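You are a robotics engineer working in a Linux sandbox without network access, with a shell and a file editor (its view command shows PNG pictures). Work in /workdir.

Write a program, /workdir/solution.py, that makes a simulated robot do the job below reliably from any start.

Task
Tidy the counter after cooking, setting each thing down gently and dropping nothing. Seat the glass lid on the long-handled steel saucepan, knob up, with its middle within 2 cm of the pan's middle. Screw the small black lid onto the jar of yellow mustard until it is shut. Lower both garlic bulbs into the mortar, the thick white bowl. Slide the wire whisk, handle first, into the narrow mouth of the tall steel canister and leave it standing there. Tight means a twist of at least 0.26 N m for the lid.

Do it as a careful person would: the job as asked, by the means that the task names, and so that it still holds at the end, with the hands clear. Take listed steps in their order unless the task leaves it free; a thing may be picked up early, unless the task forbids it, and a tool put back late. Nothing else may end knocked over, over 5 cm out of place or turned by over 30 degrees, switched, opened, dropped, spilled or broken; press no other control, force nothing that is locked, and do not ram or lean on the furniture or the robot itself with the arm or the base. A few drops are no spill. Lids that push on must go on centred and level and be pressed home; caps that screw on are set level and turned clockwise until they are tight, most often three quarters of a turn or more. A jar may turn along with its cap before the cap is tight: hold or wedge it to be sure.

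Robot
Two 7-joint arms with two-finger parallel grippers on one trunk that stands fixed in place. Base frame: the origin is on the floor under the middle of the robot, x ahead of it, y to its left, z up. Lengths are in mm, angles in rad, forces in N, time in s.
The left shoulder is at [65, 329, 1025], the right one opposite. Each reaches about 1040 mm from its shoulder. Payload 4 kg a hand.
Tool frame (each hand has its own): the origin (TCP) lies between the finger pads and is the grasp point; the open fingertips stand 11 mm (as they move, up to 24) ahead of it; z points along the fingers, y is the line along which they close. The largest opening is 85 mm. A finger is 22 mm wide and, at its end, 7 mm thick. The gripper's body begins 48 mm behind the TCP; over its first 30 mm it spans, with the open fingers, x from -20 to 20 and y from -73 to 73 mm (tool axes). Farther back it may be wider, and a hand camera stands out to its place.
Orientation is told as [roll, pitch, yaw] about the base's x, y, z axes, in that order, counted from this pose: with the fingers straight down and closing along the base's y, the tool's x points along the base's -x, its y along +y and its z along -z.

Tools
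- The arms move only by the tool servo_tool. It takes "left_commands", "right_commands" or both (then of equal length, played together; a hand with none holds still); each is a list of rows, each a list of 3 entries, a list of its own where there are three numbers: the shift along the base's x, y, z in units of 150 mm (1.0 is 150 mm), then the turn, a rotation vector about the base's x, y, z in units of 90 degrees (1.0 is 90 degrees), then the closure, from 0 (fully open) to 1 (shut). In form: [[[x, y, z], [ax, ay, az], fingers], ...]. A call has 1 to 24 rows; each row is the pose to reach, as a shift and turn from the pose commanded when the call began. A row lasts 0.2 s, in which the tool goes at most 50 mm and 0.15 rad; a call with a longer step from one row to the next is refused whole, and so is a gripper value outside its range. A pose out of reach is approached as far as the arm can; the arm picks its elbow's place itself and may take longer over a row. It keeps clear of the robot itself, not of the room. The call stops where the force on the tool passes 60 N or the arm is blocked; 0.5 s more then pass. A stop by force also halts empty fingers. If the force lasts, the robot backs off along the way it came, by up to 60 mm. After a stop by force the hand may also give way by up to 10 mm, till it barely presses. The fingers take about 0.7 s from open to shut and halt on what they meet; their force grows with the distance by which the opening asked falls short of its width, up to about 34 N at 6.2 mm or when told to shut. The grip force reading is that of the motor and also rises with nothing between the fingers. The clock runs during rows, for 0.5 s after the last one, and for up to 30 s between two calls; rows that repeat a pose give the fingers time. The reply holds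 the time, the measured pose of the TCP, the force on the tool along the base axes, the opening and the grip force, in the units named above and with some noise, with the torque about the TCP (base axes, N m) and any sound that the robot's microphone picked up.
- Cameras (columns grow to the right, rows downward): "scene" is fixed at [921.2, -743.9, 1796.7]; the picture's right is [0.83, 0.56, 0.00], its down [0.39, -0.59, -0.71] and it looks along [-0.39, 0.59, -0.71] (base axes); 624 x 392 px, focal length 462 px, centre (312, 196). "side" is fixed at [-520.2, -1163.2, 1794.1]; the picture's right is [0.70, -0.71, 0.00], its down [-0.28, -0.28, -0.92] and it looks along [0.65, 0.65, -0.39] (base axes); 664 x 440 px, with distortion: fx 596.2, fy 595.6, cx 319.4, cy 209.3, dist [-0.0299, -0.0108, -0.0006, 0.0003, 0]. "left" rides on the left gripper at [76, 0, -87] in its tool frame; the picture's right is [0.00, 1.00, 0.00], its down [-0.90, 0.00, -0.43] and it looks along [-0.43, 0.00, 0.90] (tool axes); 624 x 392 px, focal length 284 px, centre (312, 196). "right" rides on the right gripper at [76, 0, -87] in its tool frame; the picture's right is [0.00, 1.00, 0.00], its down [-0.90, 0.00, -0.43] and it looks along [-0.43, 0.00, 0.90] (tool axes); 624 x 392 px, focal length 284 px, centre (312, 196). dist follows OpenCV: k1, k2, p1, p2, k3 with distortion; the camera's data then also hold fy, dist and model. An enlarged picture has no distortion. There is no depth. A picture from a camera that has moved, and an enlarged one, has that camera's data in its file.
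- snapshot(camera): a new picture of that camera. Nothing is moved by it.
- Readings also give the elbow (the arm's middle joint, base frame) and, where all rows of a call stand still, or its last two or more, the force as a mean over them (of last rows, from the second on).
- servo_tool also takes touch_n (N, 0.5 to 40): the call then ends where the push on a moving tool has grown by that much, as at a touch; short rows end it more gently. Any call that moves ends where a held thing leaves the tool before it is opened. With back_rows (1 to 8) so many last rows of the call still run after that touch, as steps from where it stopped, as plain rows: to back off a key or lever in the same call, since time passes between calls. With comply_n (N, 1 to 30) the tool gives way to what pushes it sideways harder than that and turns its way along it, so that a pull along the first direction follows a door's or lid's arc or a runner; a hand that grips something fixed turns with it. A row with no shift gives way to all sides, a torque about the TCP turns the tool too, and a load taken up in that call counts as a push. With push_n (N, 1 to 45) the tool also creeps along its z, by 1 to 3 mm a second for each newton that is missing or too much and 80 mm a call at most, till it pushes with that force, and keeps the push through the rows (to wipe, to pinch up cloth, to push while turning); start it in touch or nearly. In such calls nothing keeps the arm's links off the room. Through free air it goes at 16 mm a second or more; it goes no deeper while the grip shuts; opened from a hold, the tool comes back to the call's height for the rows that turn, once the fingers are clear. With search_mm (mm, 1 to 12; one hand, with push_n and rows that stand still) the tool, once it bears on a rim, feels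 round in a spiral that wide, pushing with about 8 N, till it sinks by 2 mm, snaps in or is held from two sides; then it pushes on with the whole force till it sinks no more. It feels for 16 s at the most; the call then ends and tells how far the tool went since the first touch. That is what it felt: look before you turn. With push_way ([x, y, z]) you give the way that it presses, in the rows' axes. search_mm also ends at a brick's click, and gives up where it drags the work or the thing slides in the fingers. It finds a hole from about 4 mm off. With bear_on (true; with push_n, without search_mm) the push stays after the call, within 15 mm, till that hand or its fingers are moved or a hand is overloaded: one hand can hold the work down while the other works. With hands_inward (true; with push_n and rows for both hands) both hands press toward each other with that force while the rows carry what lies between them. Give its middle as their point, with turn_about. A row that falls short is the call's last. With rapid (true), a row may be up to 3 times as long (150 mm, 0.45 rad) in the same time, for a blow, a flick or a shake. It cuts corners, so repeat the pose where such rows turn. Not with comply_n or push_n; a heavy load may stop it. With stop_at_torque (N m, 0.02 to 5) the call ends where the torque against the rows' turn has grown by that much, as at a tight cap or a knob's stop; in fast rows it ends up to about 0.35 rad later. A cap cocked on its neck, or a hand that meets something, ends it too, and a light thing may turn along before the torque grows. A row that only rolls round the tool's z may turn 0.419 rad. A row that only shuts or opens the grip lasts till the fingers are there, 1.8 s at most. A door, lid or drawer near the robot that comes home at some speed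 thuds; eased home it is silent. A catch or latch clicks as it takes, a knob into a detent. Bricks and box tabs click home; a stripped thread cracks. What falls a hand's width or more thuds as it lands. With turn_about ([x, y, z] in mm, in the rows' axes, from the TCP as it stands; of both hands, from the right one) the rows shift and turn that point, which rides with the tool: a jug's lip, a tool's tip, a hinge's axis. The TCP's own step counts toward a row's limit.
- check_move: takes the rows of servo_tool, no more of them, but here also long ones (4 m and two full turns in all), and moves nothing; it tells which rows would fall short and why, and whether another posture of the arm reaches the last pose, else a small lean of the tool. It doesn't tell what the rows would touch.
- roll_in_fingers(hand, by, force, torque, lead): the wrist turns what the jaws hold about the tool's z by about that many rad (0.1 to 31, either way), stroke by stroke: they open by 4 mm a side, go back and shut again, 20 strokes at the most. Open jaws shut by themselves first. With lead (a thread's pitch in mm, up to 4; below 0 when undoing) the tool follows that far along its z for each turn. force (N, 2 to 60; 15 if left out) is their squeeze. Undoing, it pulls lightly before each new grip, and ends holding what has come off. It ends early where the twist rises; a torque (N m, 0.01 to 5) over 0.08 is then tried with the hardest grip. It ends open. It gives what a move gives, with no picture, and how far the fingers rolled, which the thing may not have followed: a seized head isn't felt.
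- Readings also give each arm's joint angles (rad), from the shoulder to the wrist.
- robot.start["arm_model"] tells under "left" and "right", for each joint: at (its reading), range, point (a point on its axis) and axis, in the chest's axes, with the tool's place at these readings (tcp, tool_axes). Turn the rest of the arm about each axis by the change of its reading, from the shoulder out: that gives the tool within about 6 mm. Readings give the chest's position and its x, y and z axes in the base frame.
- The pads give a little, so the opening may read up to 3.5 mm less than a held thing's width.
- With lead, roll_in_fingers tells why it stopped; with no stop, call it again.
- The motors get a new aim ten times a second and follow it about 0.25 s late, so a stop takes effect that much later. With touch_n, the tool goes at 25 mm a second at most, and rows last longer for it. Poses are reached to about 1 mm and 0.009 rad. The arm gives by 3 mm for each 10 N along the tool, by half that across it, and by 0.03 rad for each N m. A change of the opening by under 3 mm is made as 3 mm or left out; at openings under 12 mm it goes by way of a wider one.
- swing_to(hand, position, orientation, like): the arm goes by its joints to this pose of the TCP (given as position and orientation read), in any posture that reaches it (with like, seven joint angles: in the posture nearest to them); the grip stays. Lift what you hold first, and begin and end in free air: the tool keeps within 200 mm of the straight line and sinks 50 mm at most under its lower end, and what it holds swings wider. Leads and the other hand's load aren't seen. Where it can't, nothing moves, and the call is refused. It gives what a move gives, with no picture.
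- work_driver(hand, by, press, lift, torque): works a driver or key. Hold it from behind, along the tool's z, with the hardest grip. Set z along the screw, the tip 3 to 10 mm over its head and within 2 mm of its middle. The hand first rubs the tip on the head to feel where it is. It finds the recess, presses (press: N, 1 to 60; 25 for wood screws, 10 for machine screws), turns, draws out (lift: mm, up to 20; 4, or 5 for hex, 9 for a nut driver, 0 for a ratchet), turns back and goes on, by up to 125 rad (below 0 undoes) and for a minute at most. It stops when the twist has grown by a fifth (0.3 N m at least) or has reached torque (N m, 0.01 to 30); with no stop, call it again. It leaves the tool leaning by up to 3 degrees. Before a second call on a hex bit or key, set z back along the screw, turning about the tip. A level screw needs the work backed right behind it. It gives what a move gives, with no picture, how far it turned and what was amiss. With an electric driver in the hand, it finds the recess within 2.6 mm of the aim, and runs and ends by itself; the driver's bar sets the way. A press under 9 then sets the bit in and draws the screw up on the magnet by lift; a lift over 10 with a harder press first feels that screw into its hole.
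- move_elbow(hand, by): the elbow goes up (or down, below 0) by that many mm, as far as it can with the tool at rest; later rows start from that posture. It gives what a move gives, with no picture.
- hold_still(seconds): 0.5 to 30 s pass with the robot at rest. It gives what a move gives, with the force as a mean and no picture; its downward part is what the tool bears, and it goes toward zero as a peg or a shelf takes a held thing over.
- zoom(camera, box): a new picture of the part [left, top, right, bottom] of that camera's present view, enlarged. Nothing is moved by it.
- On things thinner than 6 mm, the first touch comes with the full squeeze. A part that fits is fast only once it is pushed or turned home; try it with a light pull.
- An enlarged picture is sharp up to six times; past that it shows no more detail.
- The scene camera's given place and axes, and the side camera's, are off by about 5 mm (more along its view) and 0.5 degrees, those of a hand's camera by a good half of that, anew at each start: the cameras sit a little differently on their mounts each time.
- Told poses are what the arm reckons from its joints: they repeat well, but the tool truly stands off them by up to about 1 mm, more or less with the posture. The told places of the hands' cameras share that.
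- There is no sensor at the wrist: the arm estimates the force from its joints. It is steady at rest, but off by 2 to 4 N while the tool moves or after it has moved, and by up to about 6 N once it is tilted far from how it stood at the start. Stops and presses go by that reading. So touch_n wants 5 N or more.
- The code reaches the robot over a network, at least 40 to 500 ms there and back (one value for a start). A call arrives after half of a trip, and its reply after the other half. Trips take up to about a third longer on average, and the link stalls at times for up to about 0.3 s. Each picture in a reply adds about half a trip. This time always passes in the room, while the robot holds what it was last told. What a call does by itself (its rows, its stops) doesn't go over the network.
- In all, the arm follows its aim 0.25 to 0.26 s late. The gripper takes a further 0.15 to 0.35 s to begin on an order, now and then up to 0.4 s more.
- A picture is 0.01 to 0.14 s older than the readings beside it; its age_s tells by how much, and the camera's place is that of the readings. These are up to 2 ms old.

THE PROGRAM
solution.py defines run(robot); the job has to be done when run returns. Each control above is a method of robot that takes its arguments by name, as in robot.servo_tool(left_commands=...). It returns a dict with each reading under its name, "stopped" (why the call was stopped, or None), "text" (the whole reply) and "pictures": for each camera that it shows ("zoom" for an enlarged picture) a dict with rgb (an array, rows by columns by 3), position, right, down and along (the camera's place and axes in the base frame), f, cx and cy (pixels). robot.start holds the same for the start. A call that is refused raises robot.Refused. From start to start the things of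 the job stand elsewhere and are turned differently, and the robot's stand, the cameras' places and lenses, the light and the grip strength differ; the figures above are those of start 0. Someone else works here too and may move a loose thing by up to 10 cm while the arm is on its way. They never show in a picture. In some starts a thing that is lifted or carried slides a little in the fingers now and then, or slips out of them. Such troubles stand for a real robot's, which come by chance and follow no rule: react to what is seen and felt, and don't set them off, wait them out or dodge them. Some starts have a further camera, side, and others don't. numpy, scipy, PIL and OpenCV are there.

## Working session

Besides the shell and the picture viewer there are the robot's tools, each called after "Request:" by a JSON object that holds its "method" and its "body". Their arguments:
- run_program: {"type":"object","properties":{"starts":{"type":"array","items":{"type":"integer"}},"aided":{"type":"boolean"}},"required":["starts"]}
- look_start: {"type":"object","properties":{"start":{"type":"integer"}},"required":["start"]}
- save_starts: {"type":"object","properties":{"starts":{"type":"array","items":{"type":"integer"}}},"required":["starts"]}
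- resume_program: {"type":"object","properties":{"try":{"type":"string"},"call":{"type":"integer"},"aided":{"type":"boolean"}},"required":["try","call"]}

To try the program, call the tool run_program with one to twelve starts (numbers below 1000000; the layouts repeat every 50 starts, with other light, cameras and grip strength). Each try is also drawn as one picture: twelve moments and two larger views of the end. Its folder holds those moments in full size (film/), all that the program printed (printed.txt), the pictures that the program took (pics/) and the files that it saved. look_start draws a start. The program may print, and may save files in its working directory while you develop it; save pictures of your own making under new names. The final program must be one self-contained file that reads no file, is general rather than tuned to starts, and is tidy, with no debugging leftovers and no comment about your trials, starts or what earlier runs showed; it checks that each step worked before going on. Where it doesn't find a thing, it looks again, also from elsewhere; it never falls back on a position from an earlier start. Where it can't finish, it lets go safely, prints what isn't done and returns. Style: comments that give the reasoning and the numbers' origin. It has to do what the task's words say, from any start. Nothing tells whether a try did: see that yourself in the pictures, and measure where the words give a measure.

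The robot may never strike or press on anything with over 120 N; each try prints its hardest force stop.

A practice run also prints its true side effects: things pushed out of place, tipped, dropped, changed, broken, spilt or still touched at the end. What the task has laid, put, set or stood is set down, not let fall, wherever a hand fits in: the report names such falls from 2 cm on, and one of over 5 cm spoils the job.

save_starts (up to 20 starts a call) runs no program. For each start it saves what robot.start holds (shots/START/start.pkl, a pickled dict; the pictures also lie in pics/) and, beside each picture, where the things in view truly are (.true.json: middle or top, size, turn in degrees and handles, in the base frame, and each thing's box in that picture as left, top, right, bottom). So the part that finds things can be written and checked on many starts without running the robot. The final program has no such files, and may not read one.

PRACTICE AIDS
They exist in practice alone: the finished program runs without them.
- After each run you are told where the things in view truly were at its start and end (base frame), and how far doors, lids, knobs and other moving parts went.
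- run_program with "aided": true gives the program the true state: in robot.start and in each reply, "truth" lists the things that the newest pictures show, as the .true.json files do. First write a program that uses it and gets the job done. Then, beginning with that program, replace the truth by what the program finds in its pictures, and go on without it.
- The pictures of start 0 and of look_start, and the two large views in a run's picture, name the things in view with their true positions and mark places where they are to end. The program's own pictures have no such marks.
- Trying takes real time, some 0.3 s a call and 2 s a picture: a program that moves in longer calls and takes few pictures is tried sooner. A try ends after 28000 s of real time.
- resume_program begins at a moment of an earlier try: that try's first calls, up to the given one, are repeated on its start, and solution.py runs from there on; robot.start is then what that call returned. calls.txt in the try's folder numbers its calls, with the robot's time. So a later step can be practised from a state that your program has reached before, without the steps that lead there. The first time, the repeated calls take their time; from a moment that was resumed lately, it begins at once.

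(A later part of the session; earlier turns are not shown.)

```bash
cd /workdir; ls; wc -l src/*.py; cat build.sh; cat src/a_head.py
```

```text
build.sh
dev
old
pics
runs
shots
solution.py
src
start0
  150 src/a_head.py
  146 src/b_vision.py
  159 src/c_models.py
   41 src/d_calib.py
  141 src/e_arm.py
  375 src/f_world.py
  445 src/g_steps.py
 1457 total
#!/bin/bash
cd /workdir
cat src/[a-z]_*.py > /tmp/final.py
if [ "$1" = final ]; then cp /tmp/final.py solution.py; else cat /tmp/final.py dev/wrap.py > solution.py; fi
python3 -m pyflakes /tmp/final.py 2>/dev/null; python3 -c "import ast;ast.parse(open('solution.py').read())"; wc -l /tmp/final.py
"""Tidy the counter: glass lid on the pan, cap on the jar, garlic in the mortar, whisk in the canister.

The things are found by matching their measured outlines to the pictures of the two hand cameras.
Each is looked at again just before the hand commits to it, and each step is checked afterwards.
Lengths are in mm and angles in degrees, unless a name or a comment says otherwise.
"""
import contextlib
import copy

import cv2
import numpy as np
from scipy.signal import find_peaks
from scipy.spatial.transform import Rotation

# Sizes, measured on the things themselves; heights count from the counter's top.
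COUNTER = 915.0
LID_RADIUS, KNOB_RADIUS, KNOB_HEIGHT = 90.0, 20.3, 52.0
PAN_RADIUS, PAN_HEIGHT = 89.0, 97.0
LID_RISE = 86.0                  # the seated glass lid lies this far above the counter
JAR_RADIUS, JAR_HEIGHT = 30.0, 86.0
CAP_RADIUS, CAP_HEIGHT = 25.5, 13.0
CAP_RISE = 79.0                  # the black lid lies this far up on the jar's neck ...
THREAD, PITCH = 3.5, 4.0         # ... and goes down by this much, and so much a turn
GARLIC_RADIUS, GARLIC_MIDDLE = 24.0, 19.0
MORTAR_RADIUS, MORTAR_BORE, MORTAR_HEIGHT, MORTAR_FLOOR = 70.0, 61.0, 91.0, 30.0
CANISTER_RADIUS, CANISTER_HEIGHT, MOUTH_RADIUS = 29.0, 180.0, 20.4
WHISK_LENGTH, HANDLE_LENGTH, HANDLE_RADIUS = 294.0, 161.0, 9.0
TOASTER_HEIGHT = 190.0

X, Y, Z = np.eye(3)
CAMERA = np.array([76.0, 0.0, -87.0])    # in the tool frame


# ---------------------------------------------------------------- geometry

def turn(axis, degrees):
    """The rotation matrix for a turn about a unit axis."""
    return Rotation.from_rotvec(np.radians(degrees) * np.asarray(axis, float)).as_matrix()


FINGERS_DOWN = np.diag([-1.0, 1.0, -1.0])  # the tool's axes at orientation [0, 0, 0]


def attitude(azimuth, tilt, lean=0.0):
    """The tool's axes when it points toward an azimuth, tilted up from straight down.

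    The camera is then on the far, upper side, where it sees the counter ahead of the fingers.
    lean rolls the whole sideways, about the level line toward the azimuth.
    """
    return turn(Z, azimuth) @ turn(X, lean) @ turn(Y, -tilt) @ turn(Z, 180) @ FINGERS_DOWN


def pose_at(point, azimuth, tilt, lean=0.0, held=(0, 0, 0)):
    """A pose is [x, y, z, azimuth, tilt, lean]; this one brings a point of the tool frame to a point."""
    return np.array([*(point - attitude(azimuth, tilt, lean) @ held), azimuth, tilt, lean])


def plumb(point, azimuth, held):
    """The pose that stands a held thing upright on a point; held is its foot and axis in the tool frame."""
    foot, axis = held
    return pose_at(point, azimuth, *np.degrees([np.arctan2(axis[0], -axis[2]), -np.arcsin(axis[1])]), held=foot)


def shifted(pose, shift):
    return pose + [*shift, 0, 0, 0]


def backed(pose, distance):
    return shifted(pose, -distance * attitude(*pose[3:])[:, 2])


def in_room(points, pose):
    return pose[:3] + points @ attitude(*pose[3:]).T


def in_tool(points, pose):
    return (points - pose[:3]) @ attitude(*pose[3:])


def heading(degrees):
    return np.array([np.cos(np.radians(degrees)), np.sin(np.radians(degrees)), 0.0])


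def bearing(vector):
    return float(np.degrees(np.arctan2(vector[1], vector[0])))


def unit(vector):
    return vector / np.linalg.norm(vector, axis=-1, keepdims=True)


def apart(a, b):
    """The distance between two places as seen from above."""
    return float(np.hypot(a[0] - b[0], a[1] - b[1]))


def above(place, height):
    """The point (or points) this far above a place."""
    return place[..., :3] + height * Z


def spokes(count):
    """Level unit vectors all round."""
    angles = np.arange(count) * 2 * np.pi / count
    return np.stack([np.cos(angles), np.sin(angles), np.zeros(count)], -1)


def grid(*axes):
    return np.stack(np.meshgrid(*axes, indexing="ij"), -1).reshape(-1, len(axes))


def box_points(low, high, spacing=9.0):
    """Points on the faces of a box."""
    low, high = np.minimum(low, high), np.maximum(low, high)
    points = grid(*[np.linspace(a, b, int((b - a) / spacing) + 2) for a, b in zip(low, high)])
    return points[(np.isclose(points, low) | np.isclose(points, high)).any(1)]


def tube_points(start, end, radius, spacing=20.0):
    """Points on the side of a cylinder."""
    along = unit(end - start)
    side = unit(np.cross(along, X if abs(along[0]) < 0.8 else Y))
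    ring = radius * spokes(12)[:, :2] @ np.array([side, np.cross(along, side)])
    centres = np.linspace(start, end, int(np.linalg.norm(end - start) / spacing) + 2)
    return (centres[:, None] + ring).reshape(-1, 3)


def fingertip(opening):
    """How far the tips stand ahead of the TCP: they swing on 57 mm links, from 11 (open) to 25."""
    return np.sqrt(57.0 ** 2 - (opening / 2 - 4.9) ** 2) - 32.0


def hand_parts(opening):
    """The hand's convex parts as points in the tool frame, measured from pictures of it."""
    tip, half = fingertip(opening), opening / 2
    parts = [box_points([-20, -43, -105], [20, 43, -48]),        # palm
             box_points([65, -15, -117], [98, 15, -85]),         # camera
             box_points([35, -45, -173], [76, 45, -137]),        # the module behind the camera
             box_points([-58, -25, -122], [-38, 25, -85]),       # the box opposite the camera
             tube_points(-105 * Z, -165 * Z, 38), tube_points(-165 * Z, -310 * Z, 45)]
    rear = [np.interp(opening, [0, 51, 85], table) for table in ([57, 66, 68], [-70, -81, -92])]
    for side in (np.array([1, 1, 1]), np.array([1, -1, 1])):
        parts.append(side * box_points([-11, half, tip - 37], [11, half + 7.5, tip]))      # pad
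        parts.append(side * box_points([-8, half + 6, tip - 40], [8, half + 12.5, tip - 8]))
        outline = np.concatenate([np.linspace([half + 12.5, tip - 35], [half + 31, tip - 46], 4),
                                  np.linspace([half + 31, tip - 46], rear, 6)])
        knuckle = np.linspace([half + 7, tip - 38], [20, -62], 6)
        parts.append(side * np.array([[x, y, z] for reach, line in ((13.5, outline), (19.5, knuckle))
                                      for x in (-reach, 0, reach) for y, z in line]))
    return parts
```

```bash
cd /workdir; cat src/e_arm.py; cat src/f_world.py
```

```text
# ---------------------------------------------------------------- the arms

class Trouble(Exception):
    """Something is not as planned: the step has to begin again, with a fresh look."""


def eased(*poses, speed=40.0):
    """Rows (mm each at the most) along a line of poses that start and end softly."""
    poses = np.array(poses)
    steps = np.diff(poses, axis=0)
    effort = np.maximum(np.linalg.norm(steps[:, :3], axis=1) / speed, np.linalg.norm(steps[:, 3:], axis=1) / 7)
    effort = np.concatenate([[0], np.cumsum(effort + 1e-6)])
    time = np.linspace(0, 1, int(1.5 * effort[-1] + (2 if effort[-1] < 0.02 else 4)))[1:]
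    done = (3 * time ** 2 - 2 * time ** 3) * effort[-1]    # peaks at 1.5 times the mean speed
    return list(np.stack([np.interp(done, effort, column) for column in poses.T], -1))


class Arm:
    UPPER, FORE, HAND = 420.8, 314.3, 309.5    # shoulder to elbow to wrist to TCP, from the arm model
    STRETCH = 724.0                            # shoulder to wrist, 11 short of a straight arm

    def __init__(self, robot, readings, name, side):
        self.robot, self.readings, self.name = robot, readings, name
        self.shoulder = np.array([60.0, 330.0 * side, 1025.0])
        self.home = pose_at([430, 420 * side, 1285], 0, 42)    # clear of the other hand's work
        self.closure, self.fix = 0.0, np.zeros(4)
        self.load = np.empty((0, 3))    # the outline of what it carries, in the tool frame
        self.held = None                # the foot and the axis of that, likewise
        self.taken_at = None            # the pose at which it can be put back
        self.engaged = False            # it has a part in the present step and must stay where it is

    def call(self, control, **arguments):
        try:
            reply = getattr(self.robot, control)(**arguments)
        except self.robot.Refused as refusal:
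            raise Trouble(f"{control} was refused: {refusal}") from None
        self.readings.update(reply)
        return reply

    def reading(self, name):
        return np.array(self.readings[f"{self.name}_{name}"], float)

    @property
    def opening(self):
        return float(np.clip(self.reading("gripper_width"), 0, 85))

    @property
    def pose(self):
        axes = Rotation.from_euler("xyz", self.reading("orientation")).as_matrix() @ FINGERS_DOWN
        azimuth, lean, pitch = Rotation.from_matrix(axes @ attitude(0, 0).T).as_euler("ZXY", degrees=True)
        return np.array([*self.reading("position"), azimuth, -pitch, lean])

    @property
    def wound_up(self):
        """While the upper arm is about plumb, the first joint can drift, and then runs into its limit."""
        first, second, *_, wrist, _ = self.reading("joint angles")
        return wrist > 0 and abs(first) > (0.7 if second < 0.2 else 2.2)

    def parts(self):
        """The hand and the forearm where they are now, as convex sets of points."""
        pose = self.pose
        forearm = tube_points(backed(pose, self.HAND)[:3], self.reading("elbow"), 46)
        return [in_room(part, pose) for part in hand_parts(self.opening)] + [forearm]

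    def reaches(self, pose):
        """Whether a pose can be held with the elbow up and the wrist bent by under 110 (of 117)."""
        line = backed(pose, self.HAND)[:3] - self.shoulder
        length, line = np.linalg.norm(line), unit(line)
        if not 290 < length < self.STRETCH:
            return False
        bend = np.arccos((length ** 2 + self.FORE ** 2 - self.UPPER ** 2) / (2 * length * self.FORE))
        forearm = np.cos(bend) * line - np.sin(bend) * unit(Z - line[2] * line)
        return forearm @ attitude(*pose[3:])[:, 2] > np.cos(np.radians(110))

    def within_reach(self, pose):
        """The pose, drawn toward the shoulder at the same height if it is too far away."""
        line = backed(pose, self.HAND)[:3] - self.shoulder
        excess = np.hypot(*line[:2]) - np.sqrt(max(self.STRETCH ** 2 - line[2] ** 2, 1))
        return shifted(pose, -max(excess, 0) * unit(line * [1, 1, 0]))

    def play(self, poses, **guard):
        """Send poses as rows, 24 to a call; tells why it stopped, if it did."""
        start = self.pose
        for first in range(0, len(poses), 24):
            back, rows = attitude(*start[3:]).T, []
            for pose in poses[first:first + 24]:
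                rotation = Rotation.from_matrix(attitude(*pose[3:]) @ back).as_rotvec()
                rows.append([((pose - start)[:3] / 150).tolist(), (rotation / (np.pi / 2)).tolist(), self.closure])
            stopped = self.call("servo_tool", **{f"{self.name}_commands": rows}, **guard)["stopped"]
            if stopped:
                return stopped
            start = pose
        return None

    def follow(self, poses):
        stopped = self.play(poses)
        if stopped or np.linalg.norm((self.pose - poses[-1])[:3]) > 10:
            raise Trouble(f"the {self.name} hand did not get there: {stopped or 'out of reach'}")

    def move(self, goal, speed=30.0):
        self.follow(eased(self.pose, goal, speed=speed))

    def creep(self, goal, step=2.0, force=6.0):
        """Go slowly toward a pose; tells whether a touch ended that early."""
        start = self.pose
        rows = np.linspace(start, goal, int(np.linalg.norm((goal - start)[:3]) / step) + 2)[1:]
        stopped = self.play(list(rows), touch_n=force)
        if stopped and "as much as was asked" not in stopped:
            raise Trouble(f"the {self.name} hand was stopped: {stopped}")
        return bool(stopped)

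    def feel(self, goal, expected, step=2.0):
        """Creep to a pose, or to a touch that is within the expected distance of it or comes twice.

        The force is only estimated and now and then shows a touch where there is none.
        Tells how far short of the pose the hand stopped.
        """
        way, before = unit((goal - self.pose)[:3]), np.inf
        for _ in range(5):
            touched = self.creep(goal, step)
            short = float((goal - self.pose)[:3] @ way)
            if not touched or short < expected or abs(short - before) < 2.5:
                break
            before = short
            self.move(shifted(goal, -(short + 4) * way))
        return short if touched else 0.0

    def open_to(self, opening):
        self.closure = float(np.clip(1 - opening / 85, 0, 1))
        self.play([self.pose])

    def swing(self, pose, wrist=1.2):
        """Go by the joints, in free air, to a posture with the elbow up and this bend of the wrist."""
        orientation = Rotation.from_matrix(attitude(*pose[3:]) @ FINGERS_DOWN).as_euler("xyz")
        for _ in range(5):    # the search for a way fails now and then by chance
            with contextlib.suppress(Trouble):
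                return self.call("swing_to", hand=self.name, position=pose[:3].tolist(),
                                 orientation=orientation.tolist(), like=[0, 0, 0, 1.5, 0, wrist, 0])
        raise Trouble(f"the {self.name} arm finds no way to change its posture")


# ---------------------------------------------------------------- the counter and what is on it

# Seen from near, the things score about 0.8, and look-alikes seldom 0.6.
CERTAIN, SURE, LIKELY = 0.72, 0.6, 0.42
NUDGE = 105.0    # how far someone else may have moved a thing
STAGE = pose_at([600, -200, 1265], 15, 92)    # where the right wrist changes between bent down and bent up


def best_first(fits):
    return sorted(fits, key=lambda fit: -fit[0])


class Thing:
    """A round thing. Its shape is a stack of upright tubes, as (radius, height of the top, bore)."""

    def __init__(self, name, model, *shape):
        self.name, self.model, self.shape = name, model, list(shape)
        self.place = None     # unknown, or in a hand
        self.score = 0.0      # in the last look
        self.ruled_out = []   # where it seemed to be from afar, but was not

    def posts(self, place):
        """Its tubes as rows of x, y, top, radius, bore, bottom."""
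        bottoms = [0] + [height for _, height, _ in self.shape]
        return np.array([[*above(place, height), radius, bore, place[2] + bottom]
                         for (radius, height, bore), bottom in zip(self.shape, bottoms)])

    def stance(self, place):
        """Its foot and its axis."""
        return place, Z

    def outline(self, place):
        posts = self.posts(place)
        rings = (posts[:, None, :3] + posts[:, 3, None, None] * spokes(16)).reshape(-1, 3)
        return np.concatenate([rings, rings * [1, 1, 0] + place[2] * Z])

    def guesses(self, views, low, high):
        return grid(np.arange(low[0], high[0], 4.0), np.arange(low[1], high[1], 4.0), [COUNTER])

    def refine(self, views, guess):
        """The best fit within some 15 mm of a guess, as (score, place)."""
        steps = [4, 4, 0, 1.6][:len(guess)]
        place, _ = climb(lambda tried, slack: self.model(views, tried, slack), guess, steps, 0.3)
        return float(self.model(views, place[None], 3.0)[0]), place

    def search(self, views, low, high, count):
        """The best fits within a rectangle, the best first."""
        places, found = self.guesses(views, low, high), []
        scores = np.concatenate([self.model(views, part, 4.0 if part.shape[1] == 3 else 7.0)
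                                 for part in np.array_split(places, len(places) // 4000 + 1)])
        for _ in range(count):
            peak = places[np.argmax(scores)]
            scores[np.linalg.norm(places - peak, axis=1) < 30] = -1
            found.append(self.refine(views, peak))
        return best_first(found)


class Whisk(Thing):
    def posts(self, place):
        butt, way = lying(place)
        stations = np.linspace(9, WHISK_LENGTH - 22, 14)
        radii = np.interp(stations, [HANDLE_LENGTH, 190, 262], [HANDLE_RADIUS + 2, 12, 28])
        return np.array([[*(butt + station * way + radius * Z), radius, 0, COUNTER]
                         for station, radius in zip(stations, radii)])

    def stance(self, place):
        return lying(place)

    def guesses(self, views, low, high):
        return whisk_guesses(views, np.subtract(low, 40), np.add(high, 40))

    # Views from afar disagree by more than a wire is thick, so each is fitted by itself.

    def refine(self, views, guess):
        fits = best_first(Thing.refine(self, [view], guess) for view in views)[:3]
        return float(np.mean([score for score, _ in fits])), fits[0][1]

    def search(self, views, low, high, count):
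        return best_first(self.refine(views, place) for view in views
                          for _, place in Thing.search(self, [view], low, high, 3))[:count]


class Toaster(Thing):
    def posts(self, place):
        # 268 by 176, with the lever standing 30 out toward the robot.
        corners = grid(np.linspace(-90, 90, 4), [-43, 43], [TOASTER_HEIGHT])
        body = [[*(place + corner), 50, 0, COUNTER] for corner in corners]
        return np.array(body + [[*(place + [-145, 0, 160]), 22, 0, COUNTER]])


def gap(points, posts):
    """The least distance between any of the points and any of the posts; below 0 if one is inside."""
    points = points[points[:, 2] < posts[:, 2].max(initial=0) + 40]
    off_axis = np.hypot(points[:, None, 0] - posts[:, 0], points[:, None, 1] - posts[:, 1])
    beside = np.maximum(off_axis - posts[:, 3], np.where(posts[:, 4] > 0, posts[:, 4] - off_axis, -np.inf))
    over = np.maximum(points[:, None, 2] - posts[:, 2], posts[:, 5] - points[:, None, 2])
    return float(np.where((beside > 0) & (over > 0), np.hypot(beside, over), np.maximum(beside, over)).min(initial=40))


def headroom(points, posts, margin):
    """How far the points are above all posts that come within a margin of them, and the counter."""
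    off_axis = np.hypot(points[:, None, 0] - posts[:, 0], points[:, None, 1] - posts[:, 1])
    near = (off_axis < posts[:, 3] + margin) & (off_axis > posts[:, 4] - margin)
    return float((points[:, 2] - np.where(near, posts[:, 2], COUNTER).max(1, initial=COUNTER)).min())


class Kitchen:
    """The two arms, and where the things were last seen."""

    def __init__(self, robot):
        self.robot, readings = robot, dict(robot.start)
        self.arms = self.left, self.right = Arm(robot, readings, "left", 1), Arm(robot, readings, "right", -1)
        self.lid = Thing("glass lid", like_lid, (LID_RADIUS, 22, 0), (60, 34, 0), (KNOB_RADIUS, 58, 0))
        self.pan = Thing("saucepan", like_pan, (PAN_RADIUS, PAN_HEIGHT, 0))
        self.cap = Thing("black lid", like_cap, (CAP_RADIUS, CAP_HEIGHT, 0))
        self.jar = Thing("jar", like_jar, (JAR_RADIUS, 66, 0), (CAP_RADIUS, JAR_HEIGHT + 6, 0))
        self.bulbs = [Thing("garlic", like_garlic, (GARLIC_RADIUS, 30, 0), (13, 44, 0)) for _ in range(2)]
        self.mortar = Thing("mortar", like_mortar, (57, 22, 0), (65, 50, 55), (MORTAR_RADIUS, MORTAR_HEIGHT, MORTAR_BORE))
        self.whisk = Whisk("whisk", like_whisk)
        self.canister = Thing("canister", like_canister, (CANISTER_RADIUS, CANISTER_HEIGHT, 0))
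        self.toaster = Toaster("toaster", like_toaster)
        # The plainest to see come first, since a later one may not overlap them.
        self.things = [self.toaster, self.lid, self.pan, self.canister, self.cap, self.jar, self.mortar,
                       self.whisk, *self.bulbs]
        self.edge = None     # of the counter, toward the robot
        self.spare = None    # a place that is known to be bare counter: where the glass lid lay

    def posts(self, *without):
        standing = [thing for thing in self.things if thing.place is not None and thing not in without]
        return np.concatenate([thing.posts(thing.place) for thing in standing] + [np.empty((0, 6))])

    def forget(self, *stowed):
        self.things = [thing for thing in self.things if thing not in stowed]

    def possible(self, thing, place):
        """Whether a thing can be there: on the counter, and not in the place of another."""
        own, others = thing.posts(place), self.posts(thing)
        between = np.hypot(own[:, None, 0] - others[:, 0], own[:, None, 1] - others[:, 1])
        return place[0] > self.edge - 15 and (between > own[:, None, 3] + others[:, 3] - 16).all()

    # ---- looking

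    def pictures(self, *arms):
        self.left.call("hold_still", seconds=0.5)    # the arm settles by up to 3 mm after a move
        return [self.left.call("snapshot", camera=arm.name)["pictures"][arm.name] for arm in arms]

    def hidden(self, loads=True):
        return [part for arm in self.arms for part in arm.parts() + [in_room(arm.load, arm.pose)] * loads]

    def views(self, *arms, loads=True):
        return [View(picture, self.hidden(loads), arm.fix) for arm, picture in zip(arms, self.pictures(*arms))]

    def look(self, arm, at, loads):
        """Take a picture, measure one thing in it, and note any other that has been moved."""
        views = self.views(arm, loads=loads)
        for thing in self.things:
            if thing.place is not None:
                thing.score, place = self.track(thing, views, thing is at)
                if thing.score > LIKELY and thing is at or thing.score > CERTAIN and apart(place, thing.place) > 8:
                    thing.place = place

    def track(self, thing, views, thorough):
        """The best fit for a thing at or about its last place, as (score, place)."""
        # From afar or from the side, heights and distances are too easily mixed up.
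        views = [view for view in views if view.sight(thing.outline(thing.place)) > 0.3
                 and apart(view.position, thing.place) < min(1.8 * (view.position[2] - COUNTER), 450)]
        if not views:
            return 0.0, thing.place
        near = thing.refine(views, thing.place)
        if near[0] > SURE and not thorough:
            return near
        fits = thing.search(views, thing.place[:2] - NUDGE - 15, thing.place[:2] + NUDGE + 15, 3)
        return next(((score, place) for score, place in fits if score > max(SURE, near[0] + 0.1)
                     and apart(place, thing.place) < NUDGE + 20 and self.possible(thing, place)), near)

    def has_moved(self, thing, arm, by=7.0, loads=True):
        """Look at a thing from where a hand is; tells whether it is elsewhere than thought."""
        before = thing.place
        for _ in range(2):    # it may be half hidden while someone moves it
            self.look(arm, thing, loads)
            if thing.score > LIKELY:
                return apart(thing.place, before) > by
        thing.ruled_out.append(before)
        thing.place = None
        raise Trouble(f"the {thing.name} is not where it seemed to be")

    def survey(self, attempt):
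        """Find all things from four places above the counter, other ones at each attempt."""
        x, tilt, aside = ((520, 45, 0), (570, 42, 60), (480, 49, -50))[attempt % 3]
        shots = {arm: [] for arm in self.arms}
        for arm, stations in ((self.left, ((280, 0), (40, -10))), (self.right, ((-140, 10), (-380, 0)))):
            for y, azimuth in stations:
                self.travel(arm, pose_at([x, y + aside, 1290], azimuth, tilt))
                shots[arm].append((*self.pictures(arm), arm.pose, self.hidden()))
            if not arm.fix.any():
                self.calibrate(arm, shots[arm])
        views = [View(picture, hidden, arm.fix) for arm in self.arms for picture, _, hidden in shots[arm]]
        self.edge = self.edge or front_edge(views)
        last_places = [thing.place for thing in self.things]
        for thing in self.things:
            thing.place = None
        for thing, last_place in zip(self.things, last_places):
            # Past 440 from the edge stand the crock and the kitchen roll; no hand goes there.
            fits = thing.search(views, (self.edge - 15, -650), (self.edge + 440, 520), 6)
            if last_place is not None:    # where it was seen before, less proof will do
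                score, place = thing.refine(views, last_place)
                fits = best_first(fits + [(score + 0.12, place)])
            thing.score, thing.place = next(
                (fit for fit in fits if fit[0] > 0.3 and self.possible(thing, fit[1])
                 and (fit[0] > SURE or all(apart(fit[1], place) > 25 for place in thing.ruled_out))), (0.0, None))
        for thing in [thing for thing in self.things if 0 < thing.score < SURE and thing is not self.toaster]:
            with contextlib.suppress(Trouble):
                self.inspect(thing)
        if self.spare is None:
            self.spare = self.lid.place

    def calibrate(self, arm, shots):
        # In the mean of several pictures the background fades and the fingers stay.
        picture, pose, _ = shots[0]
        mean = dict(picture, position=in_tool(np.array(picture["position"]), pose),
                    rgb=np.mean([self.robot.start["pictures"][arm.name]["rgb"]] + [shot[0]["rgb"] for shot in shots], 0))
        for axis in ("right", "down", "along"):
            mean[axis] = np.array(picture[axis]) @ attitude(*pose[3:])
        arm.fix = camera_fix(mean, arm.opening)

    def need(self, *things):
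        for thing in things:
            if thing.place is None:
                raise Trouble(f"the {thing.name} is not to be seen")

    def inspect(self, thing):
        """Have a close look at a thing with the nearer hand, until it is seen at rest."""
        self.need(thing)
        arm = min(self.arms, key=lambda arm: apart(arm.shoulder, thing.place))
        top = thing.outline(thing.place)
        target = np.array([*thing.place[:2], top[:, 2].max()])
        poses = [pose_at(target, bearing(target - arm.shoulder), tilt, held=140 * Z) for tilt in range(25, 60, 5)]
        poses = [self.lifted(arm, pose, 25) for pose in poses]
        self.travel(arm, arm.within_reach(next((pose for pose in poses if arm.reaches(pose)), poses[-1])))
        for _ in range(6):
            if not self.has_moved(thing, arm):
                break
        return arm

    def weigh_up(self, arm, model, views):
        """Measure how a hand's load hangs, for it may have slid in the fingers."""
        score, held = hanging(model, views, arm.pose, arm.held)
        if score < 0.25:
            raise Trouble(f"the {arm.name} hand's load does not hang as it should")
        arm.held = held

    # ---- moving

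    def lifted(self, arm, pose, margin):
        """The pose, raised till the hand and its load are 15 above all that is within a margin."""
        body = np.concatenate(hand_parts(arm.opening) + [arm.load])
        return shifted(pose, max(15 - headroom(in_room(body, pose), self.posts(), margin), 0) * Z)

    def travel(self, arm, goal):
        """Go up, over and down to a pose, high enough even if something is moved meanwhile."""
        for other in self.arms:
            if other is not arm and not other.engaged and goal is not arm.home:
                self.park(other)
        if arm.wound_up and not arm.engaged and goal is not arm.home:
            self.park(arm)
            arm.swing(arm.home)
        start = arm.pose
        if np.abs(goal - start).max() < 12:
            return arm.move(goal)
        path = np.array([self.lifted(arm, pose, NUDGE) for pose in np.linspace(start, goal, 13)])
        for first in range(len(path)):    # no dips between the high places
            for last in range(first + 2, len(path)):
                span = path[first:last + 1, 2]
                span[:] = np.maximum(span, np.linspace(span[0], span[-1], len(span)))
        path = [arm.within_reach(pose) for pose in path]
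        return arm.follow(eased(start, path[0], speed=30) + eased(*path) + eased(path[-1], goal, speed=30))

    def park(self, arm):
        if np.abs(arm.pose - arm.home).max() < 8:
            return
        if arm.reading("joint angles")[5] < 0:    # a wrist that is bent upward has to swing back
            self.travel(arm, STAGE if arm is self.right else arm.home)
            arm.swing(arm.home)
        else:
            self.travel(arm, arm.home)
        arm.open_to(85)

    def best_grip(self, thing, options, opening):
        """Of (cost, arm, pose), the one with the most room on the way in; 14 mm are enough."""
        hand, posts = np.concatenate(hand_parts(opening)), self.posts(thing)
        best, choice = -np.inf, None
        for cost, arm, pose in sorted(options, key=lambda option: option[0]):
            if 14 - cost <= best:
                break
            if arm.reaches(pose) and arm.reaches(backed(pose, 100)):
                swept = np.concatenate([in_room(hand, backed(pose, distance)) for distance in (0, 33, 66, 100)])
                room = min(gap(swept, posts), 14)
                if room > 2 and swept[:, 2].min() > COUNTER + 2 and room - cost > best:
                    best, choice = room - cost, (arm, pose)
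        if not choice:
            raise Trouble(f"there is no room to grip the {thing.name}")
        return choice

    def grip(self, thing, options, opening, width):
        """Close a hand on a thing and tell which. options gives the ways to grip it at a place."""
        def aimed_anew():
            changes = [(np.abs(other - pose)[3:].sum(), by, other) for _, by, other in options(thing.place)]
            return self.best_grip(thing, [change for change in changes if change[1] is arm and change[0] < 18], opening)[1]

        self.need(thing)
        for _ in range(6):
            arm, pose = self.best_grip(thing, options(thing.place), opening)
            self.travel(arm, backed(pose, 100))
            arm.open_to(opening)
            if self.has_moved(thing, arm, by=10):
                continue
            pose = aimed_anew()
            arm.move(backed(pose, 50))
            if self.has_moved(thing, arm):
                arm.move(backed(pose, 100))
                continue
            pose = aimed_anew()
            arm.move(backed(pose, 35))
            if arm.feel(pose, 3, step=4) > 4:
                arm.move(backed(pose, 100))
                raise Trouble(f"the hand met something on its way to the {thing.name}")
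            arm.open_to(0)
            if abs(arm.opening - width) > 8:
                arm.open_to(opening)
                arm.move(backed(pose, 100))
                raise Trouble(f"the fingers did not close on the {thing.name}")
            arm.engaged = True
            return arm
        raise Trouble(f"the {thing.name} does not stay in its place")

    def pick(self, thing, options, opening, width):
        """Grip a thing and lift it clear of the counter; tells with which arm."""
        arm = self.grip(thing, options, opening, width)
        foot, axis = thing.stance(thing.place)
        pose = arm.taken_at = arm.pose
        # The closing fingers have pushed it into their middle.
        arm.held = in_tool(foot, pose) * [1, 0, 1], axis @ attitude(*pose[3:])
        arm.load, thing.place = in_tool(thing.outline(thing.place), pose), None
        arm.move(shifted(pose, 20 * Z), speed=10)
        return arm

    def set_down(self, arm, pose):
        """Lower the load from above a pose at which it should just rest; tells how much higher it did."""
        arm.move(shifted(pose, 22 * Z))
        return arm.feel(shifted(pose, -12 * Z), 17) - 12

    def release(self, arm, by, away):
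        """Open the fingers by so much, and withdraw by this shift."""
        arm.open_to(arm.opening + by)
        arm.load, arm.taken_at, arm.engaged = np.empty((0, 3)), None, False
        arm.move(shifted(arm.pose, away))

    def let_go(self, arm):
        """Whatever the hand was doing: put back what it carries, open it and take it out of the way."""
        arm.call("hold_still", seconds=0.5)
        if arm.taken_at is not None and arm.opening > 10:
            with contextlib.suppress(Trouble):    # this first frees it from whatever it may touch
                arm.move(shifted(arm.pose, 15 * Z))
            with contextlib.suppress(Trouble):
                self.travel(arm, shifted(arm.taken_at, 40 * Z))
            with contextlib.suppress(Trouble):
                arm.feel(shifted(arm.pose, (arm.taken_at[2] - 12 - arm.pose[2]) * Z), 17)
        with contextlib.suppress(Trouble):
            if arm.closure == 1:
                self.release(arm, 16, (backed(arm.pose, 50) - arm.pose)[:3])
        arm.load, arm.taken_at, arm.engaged = np.empty((0, 3)), None, False
        with contextlib.suppress(Trouble):
            self.park(arm)
```

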